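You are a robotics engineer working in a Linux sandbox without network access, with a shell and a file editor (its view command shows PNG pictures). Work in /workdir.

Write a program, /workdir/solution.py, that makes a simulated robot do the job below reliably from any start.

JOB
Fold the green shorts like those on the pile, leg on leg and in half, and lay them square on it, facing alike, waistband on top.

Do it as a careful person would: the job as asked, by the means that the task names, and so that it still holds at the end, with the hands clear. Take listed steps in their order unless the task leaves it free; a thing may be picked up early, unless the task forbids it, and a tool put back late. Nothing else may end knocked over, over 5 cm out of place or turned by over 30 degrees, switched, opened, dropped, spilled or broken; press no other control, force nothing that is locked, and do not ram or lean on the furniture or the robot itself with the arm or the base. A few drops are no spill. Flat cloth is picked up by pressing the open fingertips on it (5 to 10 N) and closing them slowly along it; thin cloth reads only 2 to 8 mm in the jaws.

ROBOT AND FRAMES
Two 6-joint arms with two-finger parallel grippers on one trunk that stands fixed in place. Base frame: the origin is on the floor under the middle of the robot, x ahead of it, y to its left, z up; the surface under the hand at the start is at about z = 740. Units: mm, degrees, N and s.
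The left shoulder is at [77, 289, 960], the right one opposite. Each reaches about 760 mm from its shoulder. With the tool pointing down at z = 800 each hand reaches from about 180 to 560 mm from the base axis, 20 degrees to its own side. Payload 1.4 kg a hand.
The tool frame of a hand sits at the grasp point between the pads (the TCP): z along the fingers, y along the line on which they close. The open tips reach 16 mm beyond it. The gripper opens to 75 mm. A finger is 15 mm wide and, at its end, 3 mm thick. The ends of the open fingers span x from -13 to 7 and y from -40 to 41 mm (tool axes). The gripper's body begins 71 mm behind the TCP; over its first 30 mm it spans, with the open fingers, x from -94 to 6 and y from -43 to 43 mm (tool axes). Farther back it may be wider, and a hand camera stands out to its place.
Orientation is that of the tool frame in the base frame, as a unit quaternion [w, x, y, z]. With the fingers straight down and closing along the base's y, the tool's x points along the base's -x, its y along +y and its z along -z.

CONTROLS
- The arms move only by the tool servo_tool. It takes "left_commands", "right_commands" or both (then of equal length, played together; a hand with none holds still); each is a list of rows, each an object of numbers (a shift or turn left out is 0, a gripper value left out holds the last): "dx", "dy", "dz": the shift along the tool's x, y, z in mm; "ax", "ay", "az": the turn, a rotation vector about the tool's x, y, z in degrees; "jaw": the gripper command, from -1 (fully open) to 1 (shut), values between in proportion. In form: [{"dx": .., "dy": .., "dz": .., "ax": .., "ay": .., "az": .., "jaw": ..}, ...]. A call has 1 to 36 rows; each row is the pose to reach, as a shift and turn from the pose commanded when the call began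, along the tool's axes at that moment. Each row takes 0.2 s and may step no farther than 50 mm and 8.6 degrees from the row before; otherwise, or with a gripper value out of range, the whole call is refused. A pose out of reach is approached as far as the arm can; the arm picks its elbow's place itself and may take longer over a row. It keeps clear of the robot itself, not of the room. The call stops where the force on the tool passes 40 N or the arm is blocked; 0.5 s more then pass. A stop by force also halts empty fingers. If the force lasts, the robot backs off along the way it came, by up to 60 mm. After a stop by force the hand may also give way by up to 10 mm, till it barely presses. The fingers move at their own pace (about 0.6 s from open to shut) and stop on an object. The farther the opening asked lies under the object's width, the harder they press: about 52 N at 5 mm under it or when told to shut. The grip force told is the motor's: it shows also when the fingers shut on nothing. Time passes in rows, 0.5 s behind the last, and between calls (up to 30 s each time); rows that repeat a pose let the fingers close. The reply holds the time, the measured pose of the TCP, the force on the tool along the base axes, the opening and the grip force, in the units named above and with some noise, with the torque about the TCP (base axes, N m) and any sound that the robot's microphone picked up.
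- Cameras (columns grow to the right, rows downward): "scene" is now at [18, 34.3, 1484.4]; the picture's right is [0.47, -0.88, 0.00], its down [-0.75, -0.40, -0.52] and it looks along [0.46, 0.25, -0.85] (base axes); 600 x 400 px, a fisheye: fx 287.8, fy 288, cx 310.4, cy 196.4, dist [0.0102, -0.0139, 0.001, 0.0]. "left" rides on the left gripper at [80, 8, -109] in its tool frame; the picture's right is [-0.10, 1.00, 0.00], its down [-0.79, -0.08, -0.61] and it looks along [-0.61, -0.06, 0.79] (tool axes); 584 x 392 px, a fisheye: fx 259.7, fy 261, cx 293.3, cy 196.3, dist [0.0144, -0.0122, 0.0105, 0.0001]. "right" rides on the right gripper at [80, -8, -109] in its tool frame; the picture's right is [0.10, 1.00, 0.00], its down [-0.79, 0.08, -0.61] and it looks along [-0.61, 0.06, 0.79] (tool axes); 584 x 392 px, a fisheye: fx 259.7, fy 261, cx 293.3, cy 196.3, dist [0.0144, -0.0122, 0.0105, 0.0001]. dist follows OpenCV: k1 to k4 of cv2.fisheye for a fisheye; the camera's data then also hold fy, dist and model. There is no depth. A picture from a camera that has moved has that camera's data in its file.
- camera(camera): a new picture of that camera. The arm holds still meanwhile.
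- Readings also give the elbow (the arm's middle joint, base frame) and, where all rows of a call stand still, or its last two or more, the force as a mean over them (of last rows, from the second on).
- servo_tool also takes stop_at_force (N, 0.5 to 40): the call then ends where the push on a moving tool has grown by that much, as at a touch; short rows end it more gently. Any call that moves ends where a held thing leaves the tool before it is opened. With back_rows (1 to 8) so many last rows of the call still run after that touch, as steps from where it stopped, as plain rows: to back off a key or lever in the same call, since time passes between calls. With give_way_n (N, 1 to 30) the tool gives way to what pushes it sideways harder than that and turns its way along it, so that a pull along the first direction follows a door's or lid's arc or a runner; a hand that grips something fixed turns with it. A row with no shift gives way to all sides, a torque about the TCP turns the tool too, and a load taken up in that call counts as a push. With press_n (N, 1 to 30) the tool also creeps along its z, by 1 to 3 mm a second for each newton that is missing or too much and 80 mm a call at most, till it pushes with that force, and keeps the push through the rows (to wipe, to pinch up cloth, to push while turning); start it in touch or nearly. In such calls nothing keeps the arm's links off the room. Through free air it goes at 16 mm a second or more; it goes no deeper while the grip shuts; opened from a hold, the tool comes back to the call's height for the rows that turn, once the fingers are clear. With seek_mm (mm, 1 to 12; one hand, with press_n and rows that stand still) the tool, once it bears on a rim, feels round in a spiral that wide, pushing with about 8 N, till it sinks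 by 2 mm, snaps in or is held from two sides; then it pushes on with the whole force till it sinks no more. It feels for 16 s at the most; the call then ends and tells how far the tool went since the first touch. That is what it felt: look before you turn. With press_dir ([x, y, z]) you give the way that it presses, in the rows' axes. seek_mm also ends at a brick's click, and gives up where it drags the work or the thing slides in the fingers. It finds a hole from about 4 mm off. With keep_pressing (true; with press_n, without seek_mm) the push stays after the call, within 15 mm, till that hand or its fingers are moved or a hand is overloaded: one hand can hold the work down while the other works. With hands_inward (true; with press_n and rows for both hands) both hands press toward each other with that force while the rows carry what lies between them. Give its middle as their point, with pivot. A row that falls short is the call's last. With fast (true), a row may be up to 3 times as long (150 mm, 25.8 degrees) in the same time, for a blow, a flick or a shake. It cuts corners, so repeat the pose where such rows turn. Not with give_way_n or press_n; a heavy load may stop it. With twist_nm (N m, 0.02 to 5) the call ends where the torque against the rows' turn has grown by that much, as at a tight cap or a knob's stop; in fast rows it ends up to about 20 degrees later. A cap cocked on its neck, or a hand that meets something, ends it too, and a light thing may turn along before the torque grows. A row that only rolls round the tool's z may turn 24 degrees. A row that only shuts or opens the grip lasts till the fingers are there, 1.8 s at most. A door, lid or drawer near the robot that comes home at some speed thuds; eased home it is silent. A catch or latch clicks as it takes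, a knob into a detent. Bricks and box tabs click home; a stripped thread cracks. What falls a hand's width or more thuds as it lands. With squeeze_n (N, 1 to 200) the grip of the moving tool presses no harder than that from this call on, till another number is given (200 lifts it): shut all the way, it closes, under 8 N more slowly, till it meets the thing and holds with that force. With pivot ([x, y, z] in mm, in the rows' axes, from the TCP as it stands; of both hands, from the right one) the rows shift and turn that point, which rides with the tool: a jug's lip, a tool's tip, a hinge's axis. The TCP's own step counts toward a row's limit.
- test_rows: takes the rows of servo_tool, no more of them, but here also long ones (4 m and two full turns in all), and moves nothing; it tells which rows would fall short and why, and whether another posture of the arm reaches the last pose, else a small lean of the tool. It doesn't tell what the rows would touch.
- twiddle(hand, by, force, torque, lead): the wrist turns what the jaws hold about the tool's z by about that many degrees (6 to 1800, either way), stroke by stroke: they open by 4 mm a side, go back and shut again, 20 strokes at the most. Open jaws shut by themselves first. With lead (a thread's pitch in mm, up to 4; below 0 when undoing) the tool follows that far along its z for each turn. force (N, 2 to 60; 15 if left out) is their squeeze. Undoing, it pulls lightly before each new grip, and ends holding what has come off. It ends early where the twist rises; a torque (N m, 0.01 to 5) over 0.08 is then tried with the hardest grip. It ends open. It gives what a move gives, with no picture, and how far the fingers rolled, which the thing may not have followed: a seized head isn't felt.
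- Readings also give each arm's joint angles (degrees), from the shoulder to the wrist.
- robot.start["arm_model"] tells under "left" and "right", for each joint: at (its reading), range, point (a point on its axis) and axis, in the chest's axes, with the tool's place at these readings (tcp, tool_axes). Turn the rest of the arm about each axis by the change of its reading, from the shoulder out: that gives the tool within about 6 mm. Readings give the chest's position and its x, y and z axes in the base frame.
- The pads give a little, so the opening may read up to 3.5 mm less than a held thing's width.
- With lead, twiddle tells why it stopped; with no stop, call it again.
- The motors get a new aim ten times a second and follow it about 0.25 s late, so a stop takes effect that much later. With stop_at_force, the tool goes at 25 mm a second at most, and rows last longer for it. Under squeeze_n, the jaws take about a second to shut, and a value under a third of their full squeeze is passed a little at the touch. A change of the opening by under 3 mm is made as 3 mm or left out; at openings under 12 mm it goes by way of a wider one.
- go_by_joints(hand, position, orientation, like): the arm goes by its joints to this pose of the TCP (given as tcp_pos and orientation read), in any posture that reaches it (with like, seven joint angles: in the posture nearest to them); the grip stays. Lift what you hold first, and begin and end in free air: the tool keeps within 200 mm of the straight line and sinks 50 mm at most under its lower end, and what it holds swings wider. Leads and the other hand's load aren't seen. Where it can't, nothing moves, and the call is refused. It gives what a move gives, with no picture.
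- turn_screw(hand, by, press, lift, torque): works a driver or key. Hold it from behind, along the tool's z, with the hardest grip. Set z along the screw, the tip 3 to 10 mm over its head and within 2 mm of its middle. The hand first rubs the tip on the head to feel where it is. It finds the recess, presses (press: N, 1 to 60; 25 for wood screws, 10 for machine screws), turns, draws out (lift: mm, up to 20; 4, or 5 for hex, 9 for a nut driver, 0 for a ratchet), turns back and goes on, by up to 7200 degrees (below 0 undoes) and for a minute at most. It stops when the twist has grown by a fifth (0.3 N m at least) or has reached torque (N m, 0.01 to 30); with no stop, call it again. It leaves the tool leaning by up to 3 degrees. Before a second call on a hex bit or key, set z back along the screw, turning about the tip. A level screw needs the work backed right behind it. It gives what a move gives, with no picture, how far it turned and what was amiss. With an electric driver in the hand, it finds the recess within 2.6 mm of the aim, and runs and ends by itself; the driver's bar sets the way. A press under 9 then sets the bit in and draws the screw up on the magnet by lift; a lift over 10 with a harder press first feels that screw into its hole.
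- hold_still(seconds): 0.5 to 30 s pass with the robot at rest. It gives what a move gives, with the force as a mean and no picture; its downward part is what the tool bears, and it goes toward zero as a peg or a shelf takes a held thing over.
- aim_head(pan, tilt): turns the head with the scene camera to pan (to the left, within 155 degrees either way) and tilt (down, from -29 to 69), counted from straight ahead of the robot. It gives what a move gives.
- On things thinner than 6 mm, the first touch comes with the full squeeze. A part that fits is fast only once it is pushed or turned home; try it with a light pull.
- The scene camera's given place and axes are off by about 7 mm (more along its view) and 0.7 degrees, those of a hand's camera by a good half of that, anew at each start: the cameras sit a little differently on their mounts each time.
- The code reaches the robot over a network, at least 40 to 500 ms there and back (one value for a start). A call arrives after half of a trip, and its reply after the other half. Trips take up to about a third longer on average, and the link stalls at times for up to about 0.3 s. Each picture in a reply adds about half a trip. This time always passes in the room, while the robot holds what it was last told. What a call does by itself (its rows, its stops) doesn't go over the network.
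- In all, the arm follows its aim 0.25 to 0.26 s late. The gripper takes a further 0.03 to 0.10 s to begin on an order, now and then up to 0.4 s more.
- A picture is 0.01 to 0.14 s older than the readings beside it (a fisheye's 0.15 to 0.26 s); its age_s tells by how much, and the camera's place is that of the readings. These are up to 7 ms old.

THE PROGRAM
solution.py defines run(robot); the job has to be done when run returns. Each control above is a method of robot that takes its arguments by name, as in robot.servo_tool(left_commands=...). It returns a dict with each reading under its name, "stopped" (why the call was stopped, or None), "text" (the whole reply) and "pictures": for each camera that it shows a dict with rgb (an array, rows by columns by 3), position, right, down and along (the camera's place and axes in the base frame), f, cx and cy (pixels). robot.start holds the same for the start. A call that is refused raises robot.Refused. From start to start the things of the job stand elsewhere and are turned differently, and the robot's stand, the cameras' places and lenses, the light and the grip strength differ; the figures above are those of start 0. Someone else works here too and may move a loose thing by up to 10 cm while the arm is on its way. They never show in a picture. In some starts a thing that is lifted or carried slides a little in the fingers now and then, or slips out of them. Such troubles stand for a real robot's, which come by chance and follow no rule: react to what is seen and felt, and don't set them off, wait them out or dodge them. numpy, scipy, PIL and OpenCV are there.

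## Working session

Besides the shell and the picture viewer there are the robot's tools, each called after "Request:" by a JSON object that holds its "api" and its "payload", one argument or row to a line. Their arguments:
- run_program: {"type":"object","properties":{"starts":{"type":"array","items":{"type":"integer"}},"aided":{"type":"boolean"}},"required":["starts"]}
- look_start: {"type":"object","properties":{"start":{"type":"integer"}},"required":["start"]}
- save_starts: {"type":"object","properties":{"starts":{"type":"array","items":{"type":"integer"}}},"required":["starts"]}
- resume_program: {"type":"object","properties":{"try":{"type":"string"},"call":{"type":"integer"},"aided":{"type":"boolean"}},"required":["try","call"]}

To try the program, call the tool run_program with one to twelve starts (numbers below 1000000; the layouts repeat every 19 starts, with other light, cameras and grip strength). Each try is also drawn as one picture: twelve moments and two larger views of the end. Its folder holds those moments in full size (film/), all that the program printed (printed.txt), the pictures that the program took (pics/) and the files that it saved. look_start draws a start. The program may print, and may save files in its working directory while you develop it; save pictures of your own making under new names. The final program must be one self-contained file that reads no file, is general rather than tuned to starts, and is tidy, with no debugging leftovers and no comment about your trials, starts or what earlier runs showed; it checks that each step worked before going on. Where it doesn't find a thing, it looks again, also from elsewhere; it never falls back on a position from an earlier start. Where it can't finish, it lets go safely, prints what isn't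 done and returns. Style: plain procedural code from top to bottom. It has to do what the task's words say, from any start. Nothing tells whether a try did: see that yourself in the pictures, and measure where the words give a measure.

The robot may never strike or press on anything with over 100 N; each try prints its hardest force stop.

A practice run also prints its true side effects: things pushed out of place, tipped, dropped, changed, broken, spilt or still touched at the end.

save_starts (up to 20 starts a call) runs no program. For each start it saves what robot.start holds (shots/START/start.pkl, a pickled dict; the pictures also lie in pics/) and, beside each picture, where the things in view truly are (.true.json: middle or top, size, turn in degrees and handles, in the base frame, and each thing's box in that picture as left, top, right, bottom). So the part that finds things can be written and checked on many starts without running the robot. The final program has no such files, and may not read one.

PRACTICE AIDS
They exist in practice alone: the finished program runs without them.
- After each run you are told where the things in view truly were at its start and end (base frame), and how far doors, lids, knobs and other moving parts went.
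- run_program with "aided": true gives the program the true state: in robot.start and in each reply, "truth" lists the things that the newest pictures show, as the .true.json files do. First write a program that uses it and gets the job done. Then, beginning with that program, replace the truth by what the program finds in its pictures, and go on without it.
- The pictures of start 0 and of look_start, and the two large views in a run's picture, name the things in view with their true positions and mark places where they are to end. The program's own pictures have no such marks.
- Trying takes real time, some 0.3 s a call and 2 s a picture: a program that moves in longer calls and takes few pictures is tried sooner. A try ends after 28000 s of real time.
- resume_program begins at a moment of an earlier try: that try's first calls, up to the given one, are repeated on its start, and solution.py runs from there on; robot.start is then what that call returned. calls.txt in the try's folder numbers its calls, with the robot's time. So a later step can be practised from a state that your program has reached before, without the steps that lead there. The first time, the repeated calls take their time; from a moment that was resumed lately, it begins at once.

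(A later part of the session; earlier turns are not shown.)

View /workdir/dev/a.png

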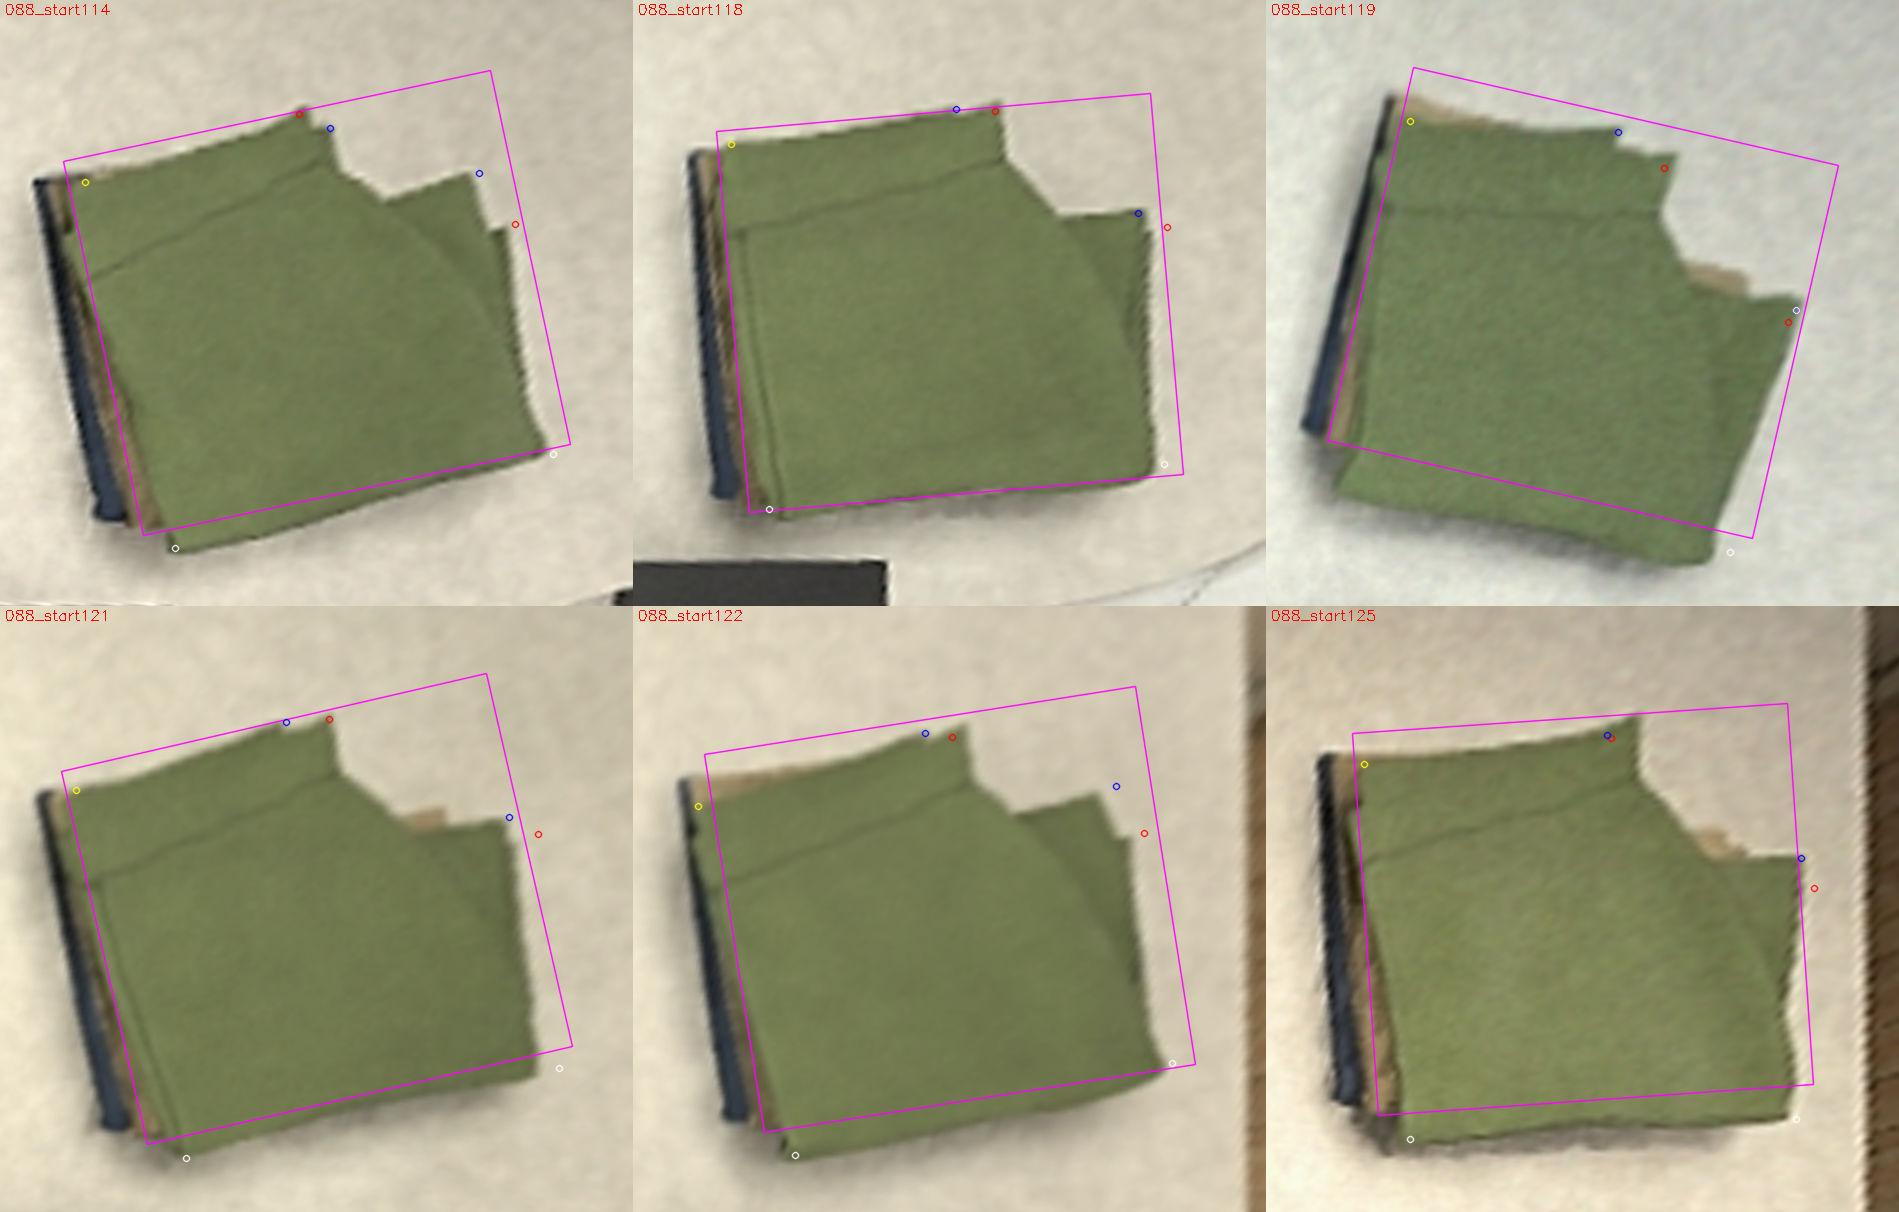

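```bash
cd /workdir && wc -l src/*.py && cat src/a_head.py && cat dev/build.py && cat dev/variants.py
```

```text
   65 src/a_head.py
  268 src/b_see.py
  243 src/c_move.py
  415 src/d_steps.py
  991 total
"""Folds the green shorts leg on leg and in half, and lays them square on the pile.

Lengths are in mm and angles in degrees, in the base frame. A garment's own frame has
"along" toward its waistband and "across" to the left of that.
"""
import contextlib
import re

import cv2
import numpy as np
from scipy.ndimage import gaussian_filter1d, map_coordinates
from scipy.optimize import least_squares
from scipy.spatial import cKDTree
from scipy.spatial.transform import Rotation
from scipy.stats import theilslopes

HANDS = ("left", "right")
UP = np.array([0., 0., 1.])
DOWN = np.diag([-1., 1., -1.])
TABLE = 740.
PIECE = 16.                                     # thickness of a folded garment
BULGE = 7.                                      # how much wider than the pile's top a garment on it looks, at each edge
TIP = 16.                                       # from the grasp point to the fingertips
PLATE = {"front": 154., "back": -70., "side": 401., "top": 900.}   # the robot's own base plate
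FOOT = {"left": np.array([60., 300., 960.]), "right": np.array([60., -300., 960.])}
JOINT_RANGE = np.array([[-140, 165], [-80, 112], [36, 168], [-82, 82], [20, 160], [-112, 112]], float)
JOINT_STIFFNESS = np.array([80, 80, 80, 10, 10, 10]) * 1000.       # N mm per radian
HEM_GRIP, WAIST_GRIP = 52., 55.                 # how far inside the hem and the waist the centre line is pinched
TOP_LEG_LEAD = 4.                               # the upper leg lands farther out; the pinch is set toward it by this much
CRIMP = 200.                                    # how far below the waist the centre seam is crimped
HEM_X, TUG = 255., 35.                          # the held hems are drawn back to this x, and by this much at least
LEFT_REACH = 618.                               # how far from its foot the left hand can press
FOLD_ROLL, FOLD_SHRINK = 7., 44.                # the second fold gains this much length as it rolls out, and loses this much width
FOLD_INSET = {"left": 28., "right": 46.}        # how far inside the edges it is pinched
TOW_DIAGONAL, TOW_ARM = -125., 235.             # a towed bundle trails its corner at this angle and distance
TOW_STRETCH = np.array([-18., -10.])            # how far the grip moves from the opposite corner as it is lowered
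TOW_BLIND, TOW_MARGIN = 125., 10.               # over its last stretch the bundle hangs across the pile's edge; it is stopped this short
TOW_SKEW = 2.3                                  # the waistband and crease are turned this much against the bundle as a whole

state = {}


class Failed(Exception):
    """A step that could not be done."""


def unit(heading):
    return np.array([np.cos(np.radians(heading)), np.sin(np.radians(heading)), 0.])


def heading_of(v):
    return np.degrees(np.arctan2(v[1], v[0]))


def place(frame, along, across, z=TABLE):
    """The point with these coordinates in a frame (origin, heading), at height z."""
    origin, heading = frame
    return np.append((origin + along * unit(heading) + across * unit(heading + 90))[:2], z)


def own(frame, points):
    """The coordinates (along, across) of points in a frame (origin, heading)."""
    origin, heading = frame
    return (points - origin) @ unit(heading), (points - origin) @ unit(heading + 90)

# build.py [final | RUN CALL EXP] : builds solution.py
import sys,glob,pickle,re
src=''.join(open(f).read() for f in sorted(glob.glob('src/*.py')))
if sys.argv[1:2]!=['final']:
    stages=[n for n in ('get_ready','crimp_seam','take_hems','fold_leg_on_leg','lay_leg_on_leg','flatten_crease','flatten_bundle','fold_in_half','lay_on_pile','check_result','nudge') if f'def {n}(' in src]
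    traced=[n for n in ('head_error','hand_error','open_shorts','slit_near','hem_edges','centre_seam','seam_offset','leg_on_leg_in','pile_in','tip_error','bundle_in','tow_plan','fold_line','pile_shift','misfit_on') if f'def {n}(' in src]
    src+=f'\nSTAGES={stages}\nTRACED={traced}\nRESUME=None\n'
    if len(sys.argv)==2:
        src+=open(f'dev/{sys.argv[1]}.py').read()
    if len(sys.argv)>3:
        m=pickle.load(open(f'runs/{sys.argv[1]}/marks.pkl','rb'))[int(sys.argv[2])]
        print('resume before',m[0])
        src+=f'RESUME=({sys.argv[2]},{m[1]!r})\n'+open(f'dev/{sys.argv[3]}.py').read()
    src=src.replace('#VARIANTS#',open('dev/variants.py').read())
    src+=open('dev/tail.py').read()
open('solution.py','w').write(src)
compile(src,'solution.py','exec')
VARIANTS = {}
```

```bash
cd /workdir && cat src/d_steps.py | head -420
```

```text
# ---------------------------------------------------------------- the job

def find(measure, name):
    """Measures something in the head camera's picture; where that fails, looks again with the head turned."""
    found = measure(look("scene"))
    if found is None:
        for pan, tilt in ((-20, 60), (20, 60), (0, 66)):
            state["reading"] = state["robot"].aim_head(pan=pan, tilt=tilt)
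            found = measure(look("scene"))
            if found is not None:
                break
        state["reading"] = state["robot"].aim_head(pan=0, tilt=58)
    if found is None:
        raise Failed(f"{name} could not be made out")
    return found


def pile_in(pic):
    points = pile_outline(pic)
    if len(points) < 100:
        return None
    frame, length, width = box_of(points, 0, 45)
    if not (200 < length < 350 and 230 < width < 400):
        return None
    return {"frame": frame, "length": length, "width": width, "outline": np.stack(own(frame, points), 1)}


def followed(pile, pic):
    """Sets the pile's frame anew where the part of it that is in view shows that it has been moved."""
    points = pile_outline(pic)[::3]
    along, across = own(pile["frame"], points)
    if ((abs(along) > pile["length"] / 2 + 12) | (abs(across) > pile["width"] / 2 + 15)).sum() > 6:
        edge, (origin, heading) = cKDTree(pile["outline"]), pile["frame"]

        def misfit(v):
            return np.minimum(edge.query(np.stack(own((origin + [v[0], v[1], 0], heading + v[2]), points), 1))[0], 15)

        shifts = np.arange(-110., 111, 10)
        best = min(([x, y, turn] for x in shifts for y in shifts for turn in range(-20, 21, 5)), key=lambda v: misfit(v).sum())
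        best = least_squares(misfit, best, loss="cauchy", f_scale=3, x_scale=[3, 3, 1]).x
        if misfit(best).mean() < 0.8 * misfit(np.zeros(3)).mean():
            pile["frame"] = origin + [best[0], best[1], 0], heading + best[2]
    return pile


def leg_on_leg_in(pic):
    points = on_plane(pic, green_rim(pic), TABLE + 13)
    if len(points) < 100:
        return None
    frame = corner_of(points[points[:, 0] > points[:, 0].max() - 300], 8, 25)
    along, across = own(frame, points)
    return {"frame": frame, "outline": points, "length": -np.percentile(along, 5), "width": -np.percentile(across[along < -380], 1)}


def get_ready():
    state["reading"] = state["robot"].aim_head(pan=0, tilt=58)
    park(*HANDS)
    state["mount"]["scene"] = head_error(look("scene"))


def bring_within_reach():
    """Draws the open shorts sideways by a hip till the left arm will reach their waist. Returns them as they lie then."""
    for _ in range(4):
        shorts = find(open_shorts, "the open shorts")
        heading = shorts["frame"][1]
        waist = place((shorts["waist"], heading), min(HEM_X - shorts["hem"][0], -TUG), 0)
        y = waist[1]
        if np.linalg.norm((waist - FOOT["left"])[:2]) < LEFT_REACH + 10 and max(y, shorts["hem"][1]) < 190:
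            return shorts
        hand, side = ("left", 1) if y < 85 else ("right", -1)
        hip = place(shorts["frame"], -0.52 * shorts["length"], side * 0.36 * shorts["width"], TABLE + 2)
        draw(hand, hip, np.clip(side * (85 - y), 45, 170) * unit(heading + side * 90), 0, 0)
        park(hand)
    raise Failed("the shorts could not be brought within reach")


def crimp_seam(shorts):
    """Pinches a ridge into the centre seam above the crotch, for the fold to follow. Returns whether it did."""
    heading = shorts["frame"][1]

    def seam():
        return seam_offset(look("left"), (place((read("left")[0], heading), 0, 0, TABLE + 4), heading), (-55, -14), 50)

    pose = reach("left", place(shorts["frame"], -CRIMP, 0, TABLE + 2), heading, free=(12, 50, 0))
    swing({"left": raised(pose, 70)}, jaw=75)
    calibrate("left")
    offset = seam()
    if offset is None or abs(offset) > 28:
        return False
    pose = pose[0] + (offset - 4) * unit(heading + 90), pose[1]
    if not pinch({"left": pose}, 40, lambda hand: (seam() or 0) * unit(heading + 90), 3):
        return False
    set_jaws(["left"], 20)
    move({"left": [raised(state["aim"]["left"], 80)]})
    park("left")
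    return True


def both_legs_follow(tip, heading):
    """Lifts the pinched hems and tugs them back; a leg that isn't held stays behind."""
    before = hem_edges(look("right"), (read("right")[0], heading))
    move({"right": [reach("right", place((tip, heading), along, 0, TABLE + 45), heading, -5, side)
                    for along, side in ((0, 10), (-TUG, 38))]}, step=25)
    return holds("right") and not (hem_edges(look("right"), (read("right")[0], heading)) - before > 0.65 * TUG).any()


def take_hems(shorts):
    """Draws the legs together with the right hand's fingertips and pinches up both at their inner edges. Returns whether it did."""
    heading = shorts["frame"][1]

    def pose_at(point, along=0, across=0):
        return reach("right", place((point, heading), along, across, TABLE + 2), heading, free=(12, 50, 0))

    pose = pose_at(shorts["hem"])
    swing({"right": raised(pose, 70)}, jaw=75)
    calibrate("right")
    slit = slit_near(look("right"), (shorts["hem"] + 6 * UP, heading))
    if slit is None or np.hypot(*slit[:2]) > 32 or abs(slit[2] - shorts["gap"]) > 15:
        return False
    for _ in range(9):
        pose = press({"right": pose}, 75)["right"]
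        slit = slit_near(look("right"), (read("right")[0], heading))
        if slit is None:
            break
        along, across, gap = slit
        if gap < 8 and abs(across) < 3 and abs(along) < 12:
            shut({"right": pose})
            if state["reading"]["right_width"] > 3:
                if both_legs_follow(pose[0], heading):
                    return True
                pose = pose_at(pose[0], -TUG)
            reopen({"right": pose}, 75)
        elif gap >= 8 and abs(across) + gap / 2 < 34 and abs(along) < 20:
            set_jaws(["right"], 75 - min(gap - 3, 56))
        lift_off({"right": pose})
        tip, turn = pose_at(pose[0], along if abs(along) > 6 else 0, across)
        pose = tip, pose[1] if tip[0] > 285 else turn
    lift_off({"right": pose})
    return False


def take_waist(spot, heading):
    """Pinches up the centre seam with the left hand, where it meets the waistband."""
    spot = spot - max(np.linalg.norm((spot - FOOT["left"])[:2]) - LEFT_REACH, 0) * unit(heading) + 2 * UP
    swing({"left": raised(reach("left", spot, heading, free=(12, 50, 0)), 60)}, jaw=75)
    calibrate("left")
    below = place((read("left")[0], heading), 0, 0, TABLE + 6)
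    seam = centre_seam(look("left"), (below, heading))
    if seam is not None:
        spot = place((spot, heading), 0, seam + own((spot, heading), below)[1] - TOP_LEG_LEAD, spot[2])
    pose = reach("left", spot, heading, free=(12, 50, 0))
    if not pinch({"left": pose}, 44, lambda hand: -own((spot, heading), read(hand)[0])[1] * unit(heading + 90), 4):
        raise Failed("the waist could not be pinched up")


def check_grips(hands, what):
    if not all(map(holds, hands)):
        raise Failed(f"the shorts slipped from the fingers {what}")


def persist(step, failure):
    """Tries a step on the open shorts, each time after a new look with the hands clear. Returns the shorts as last seen."""
    for _ in range(3):
        shorts = bring_within_reach()
        if step(shorts):
            return shorts
        park(*HANDS)
    raise Failed(failure)


def fold_leg_on_leg():
    """Takes the shorts by their centre line, at the hems and the waist, and lays them leg on leg."""
    persist(crimp_seam, "the centre seam could not be crimped")
    shorts = persist(take_hems, "the hems could not be pinched up")
    heading, tip = shorts["frame"][1], state["aim"]["right"][0]
    if tip[0] > HEM_X:
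        move({"right": [reach("right", place((tip, heading), HEM_X - tip[0], 0, tip[2]), heading, -5, 38)]}, step=25)
    take_waist(place((shorts["waist"], heading), own((shorts["hem"], heading), read("right")[0])[0], 0), heading)
    lay_leg_on_leg()


def lay_leg_on_leg():
    """Lifts the held shorts till their halves hang together, and lays them down to the left, trailing all the way."""
    waist, hem = (read(hand)[0] * [1, 1, 0] for hand in HANDS)
    span = np.linalg.norm(waist - hem)

    def carry(stations, step):
        """Each station: the waist's grip, the centre line's heading and slack, the hem's height, and how both hands tip sideways."""
        ways = {"left": [], "right": []}
        for tip, line, slack, height, left_side, right_side in stations:
            ways["left"].append(reach("left", tip, min(line, 12), 30, left_side))
            ways["right"].append(reach("right", place((np.array(tip), line), slack - span, 0, height), min(line, 12), -8, right_side))
        move(ways, step)

    line, top = heading_of(waist - hem), np.array([604., -10., 0.])
    carry([(waist + 800 * UP - 6 * unit(line), line, 16, 830, -12, 38),
           (0.7 * waist + 0.3 * top + 900 * UP, 0.7 * line + 6, 16, 930, -30, 35),
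           (top + 985 * UP, 18, 16, 1035, -35, 25)], 35)
    check_grips(HANDS, "as they were lifted")
    carry([((604, -8, 958), 18, 16, 992, -35, 15), ((610, 80, 922), 16, 15, 942, -35, 15), ((616, 153, 884), 14, 14, 900, -35, 15),
           ((620, 203, 849), 12.5, 12, 865, -35, 15), ((623, 275, 790), 11, 9, 805, -35, 15), ((624, 305, 765), 10, 6, 765, -30, 15)], 25)
    set_jaws(HANDS, 36)
    waist, hem = (state["aim"][hand][0] + 33 * unit(100) for hand in HANDS)
    move({"left": [reach("left", waist, 9, 30, -25), reach("left", waist + 85 * UP, 9, 30, -10)],
          "right": [reach("right", hem, 9, -8, 15), reach("right", hem + 85 * UP + 10 * unit(-80), 9, -8, 20)]}, step=25)
    park(*HANDS)


def flatten_crease():
    """Draws the slack out of the crease on either side of the crotch, and pats the crease flat."""
    frame = find(leg_on_leg_in, "the shorts, folded leg on leg")["frame"]
    for along, across in ((-330, -22), (-230, -5)):
        draw("left", place(frame, along, across, TABLE + 3), 30 * unit(frame[1] + 90), frame[1] - 90, 30)
    park("left")
    frame = find(leg_on_leg_in, "the shorts, folded leg on leg")["frame"]
    spots = [(along, -10) for along in np.linspace(-20, -275, 6)] + [(-370, -40), (-425, -52)]
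    pat("left", [place(frame, *spot, TABLE + 2) for spot in spots], frame[1])
    park("left")


def fold_line(folded, pile):
    """The frame at the middle of the fold that gives the pile's size; a slant of the fold swings the hems outward."""
    frame = waist_corner(folded["outline"], folded["frame"]) or folded["frame"]
    along, across = own(frame, folded["outline"])
    width = -np.percentile(across[along < -380], 1)
    slant = np.clip((pile["width"] + FOLD_SHRINK - width) / 330, 0.03, 0.125)
    return place(frame, FOLD_ROLL - pile["length"], -130), frame[1] - np.degrees(slant)


def fold_in_half(pile):
    """Lifts the shorts along the fold line and lays them down toward the robot, waistband on top.

    The right hand keeps its hold on the fold.
    """
    folded = find(leg_on_leg_in, "the shorts, folded leg on leg")
    if not (430 < folded["length"] < 520 and 265 < folded["width"] < 350):
        raise Failed("the shorts do not lie leg on leg")
    frame = fold_line(folded, pile)
    heading, (along, across) = frame[1], own(frame, folded["outline"])
    right_edge, left_edge = np.percentile(across[abs(along) < 25], [20, 80])
    spots = {"left": place(frame, 0, left_edge - FOLD_INSET["left"], TABLE + 4),
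             "right": place(frame, 0, right_edge + FOLD_INSET["right"], TABLE + 4)}
    poses, errors = {}, {}
    for hand, lean in (("left", 18), ("right", -18)):
        pose = reach(hand, spots[hand], heading - 90, lean, free=(12, 50, 0))
        swing({hand: raised(pose, 110)})
        move({hand: [raised(pose, 80)]}, jaw=70)
        error = tip_error(look(hand), read(hand)[0], folded["outline"])
        errors[hand] = np.zeros(3) if error is None else error[:3]
        poses[hand] = pose[0] - errors[hand] * [1, 1, 0], pose[1]

    def miss(hand):
        off = spots[hand] - read(hand)[0] - errors[hand]
        return off @ unit(heading) * unit(heading) + 0.6 * off @ unit(heading + 90) * unit(heading + 90)

    if not pinch(poses, 70, miss, 4.5):
        raise Failed("the fold could not be pinched up")
    left, right = (read(hand)[0] * [1, 1, 0] for hand in HANDS)
    span = np.linalg.norm(left - right)

    def carry(stations, step):
        """Each station: the left grip, the garment's heading, the hands' tip sideways, their leans and their slack."""
        ways = {"left": [], "right": []}
        for tip, line, side, left_lean, right_lean, pull in stations:
            ways["left"].append(reach("left", tip, line - 90, left_lean, side))
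            ways["right"].append(reach("right", np.array(tip) + (span + pull) * unit(line - 90), line - 90, right_lean, side))
        move(ways, step)

    line = heading_of(left - right) - 90
    carry([(left + 830 * UP, line, 0, 18, -15, 5), (left + [0, -8, 930], line + 1, 0, 16, -8, 10),
           (left + [30, -28, 1040], line + 4, 15, 14, 0, 15), ((570, 150, 1045), 18, 35, 12, 6, 22)], 35)
    check_grips(HANDS, "as they were lifted")
    carry([((560, 147, 1005), 18, 35, 12, 6, 22), ((529, 105, 965), 18, 35, 12, 6, 22), ((464, 84, 920), 18, 35, 12, 6, 22),
           ((378, 72, 865), 18, 30, 12, 6, 22), ((313, 67, 815), 18, 20, 18, -3, 22), ((260, 60, 768), 18, 10, 18, -3, 22)], 25)
    let_go({"left": 22 * unit(198) + 8 * unit(108)})
    park("left")
    check_grips(["right"], "as they were laid down")


def bundle_in(pic, pile, guess):
    """The folded shorts: their frame at the corner between waistband and crease, and their outline."""
    points = draped_outline(pic, followed(pile, pic))
    frame = waist_corner(points, corner_of(points, guess, 20)) if len(points) > 80 else None
    return frame and {"frame": frame, "outline": points}


def trailed(heading, shift):
    """The bundle's heading after its grip has been pulled a short way."""
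    return heading + np.degrees(shift @ unit(heading + TOW_DIAGONAL + 90) / TOW_ARM)


def tow_path(tip, heading, steering, distance):
    """Where the grip and the heading go when the bundle trails a grip that is pulled off its diagonal by these angles."""
    path = []
    for angle in steering:
        for _ in range(3):
            shift = distance / len(steering) / 3 * unit(heading + TOW_DIAGONAL + angle)
            tip, heading = tip + shift, trailed(heading, shift)
        path.append((tip, heading))
    return path


def tow_plan(heading, grip, pile):
    """The path, and its length, on which the grip lays the bundle square on the pile, steering least at the end.

    grip is the fingertips' place in the bundle's frame.
    """
    tip, goal_heading = read("right")[0] * [1, 1, 0], pile["frame"][1] + TOW_SKEW
    goal = place((place(pile["frame"], pile["length"] / 2 - 3, pile["width"] / 2 + 1), goal_heading), *grip, 0)
    count = int(np.clip(np.linalg.norm(goal - tip) / 30, 1, 14))
    farthest = max(570, np.linalg.norm((goal - FOOT["right"])[:2]))

    def misfit(v):
        path = tow_path(tip, heading, v[:-1], v[-1])
        beyond = [max(0, np.linalg.norm((p - FOOT["right"])[:2]) - farthest) for p, _ in path]
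        middle = place(path[-1], 110, 100) - place((goal, goal_heading), 110, 100)
        weights = 0.03 + 0.6 * np.exp(-v[-1] * np.linspace(1, 0, count) / 100) * min(1, v[-1] / 400)
        return [*middle[:2], 2.5 * (path[-1][1] - goal_heading), *v[:-1] * weights, *np.diff(v[:-1]) * 0.04, *beyond, 0.01 * v[-1]]

    v = least_squares(misfit, [*np.zeros(count), np.linalg.norm(goal - tip) + 1], x_scale=[10] * count + [50],
                      bounds=([-60] * count + [0], [60] * count + [2000])).x
    return tow_path(tip, heading, v[:-1], v[-1]), v[-1]


def tow(path, distance):
    """Pulls the grip along the first quarter of a path, lower toward its end. Returns the heading and the length left."""
    lag = np.clip(state["aim"]["right"][0] - read("right")[0], -20, 20)
    way = []
    for i, (point, heading) in enumerate(path[:int(np.ceil(len(path) / 4))]):
        left_to_go = distance * (1 - (i + 1) / len(path))
        high = np.clip((left_to_go - 20) / 110, 0, 1)
        way.append(reach("right", point + (TABLE + 2 * PIECE + 25 + 35 * high) * UP + lag, heading - 90, 0, 14 + 11 * high))
    move({"right": way})
    check_grips(["right"], "on their way to the pile")
    return trailed(heading, read("right")[0] - point), left_to_go


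def lay_on_pile(pile):
    """Draws the folded shorts by their corner onto the pile, steering by the head camera."""
    def seen(guess):
        frame = find(lambda pic: bundle_in(pic, pile, guess), "the folded shorts")["frame"]
        return frame[1], np.array(own(frame, read("right")[0]))

    heading, left_to_go = 18., np.inf
    for _ in range(20):
        if left_to_go > TOW_BLIND:
            heading, grip = seen(heading)
            grip += TOW_STRETCH - TOW_MARGIN * unit(TOW_DIAGONAL)[:2]
        heading, left_to_go = tow(*tow_plan(heading, grip, pile))
        if left_to_go < 1:
            break
    for _ in range(2):
        heading, grip = seen(heading)
        path, distance = tow_plan(heading, grip, pile)
        if distance < 5:
            break
        heading, _ = tow(path, distance)
    let_go({"right": 22 * unit(heading + 180)})
    park("right")


def flatten_bundle(pile):
    """Pats the crease and the fold flat."""
    bundle = find(lambda pic: bundle_in(pic, pile, pile["frame"][1]), "the folded shorts")
    frame, height = bundle["frame"], TABLE + 2 * PIECE + 5
    along, across = own(frame, bundle["outline"])

    def fold(at):
        return along[abs(across - at) < 30].min(initial=0) + 14

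    pat("right", [place(frame, at, -17, height) for at in np.linspace(-25, fold(-40) + 8, 5)], frame[1])
    pat("right", [place(frame, fold(at), at, height) for at in np.linspace(-70, -235, 4)], frame[1] - 90)
    park("right")


def check_result(pile):
    """Measures the folded shorts against the pile."""
    def outline(pic):
        points = on_plane(pic, green_rim(pic), TABLE + 2 * PIECE + 14)
        return own(followed(pile, pic)["frame"], points) if len(points) > 80 else None

    along, across = find(outline, "the folded shorts")
    beyond = np.array([np.percentile(sign * values, 98) - pile[size] / 2 - BULGE
                       for values, size in ((along, "length"), (across, "width")) for sign in (1, -1)])
    if max(*abs(beyond), *abs(beyond[::2] + beyond[1::2])) > 25:
        raise Failed(f"the shorts are not square on the pile: their edges lie {beyond.round()} mm beyond it (far, near, left, right)")


def set_down():
    """Lowers what the hands still hold, lets go and takes them clear."""
    hands = [hand for hand in HANDS if state["reading"][hand + "_width"] < 25]
    move({hand: [raised(state["aim"][hand], min(0, TABLE + 2 * PIECE + 25 - state["aim"][hand][0][2]))] for hand in hands if holds(hand)})
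    set_jaws(hands, 50)
    move({hand: [raised(state["aim"][hand], 70)] for hand in hands})
    park(*HANDS)


def run(robot):
    state.update(robot=robot, reading=robot.start, adrift=set(), mount={camera: np.zeros(6) for camera in (*HANDS, "scene")})
    state["aim"] = {hand: read(hand) for hand in HANDS}
    try:
        get_ready()
        fold_leg_on_leg()
        flatten_crease()
        pile = find(pile_in, "the pile")
        fold_in_half(pile)
        lay_on_pile(pile)
        flatten_bundle(pile)
        check_result(pile)
        print("Done: the shorts lie folded on the pile.")
    except (Failed, robot.Refused) as trouble:
        print("Not done:", trouble)
        with contextlib.suppress(Failed, robot.Refused):
            set_down()
```

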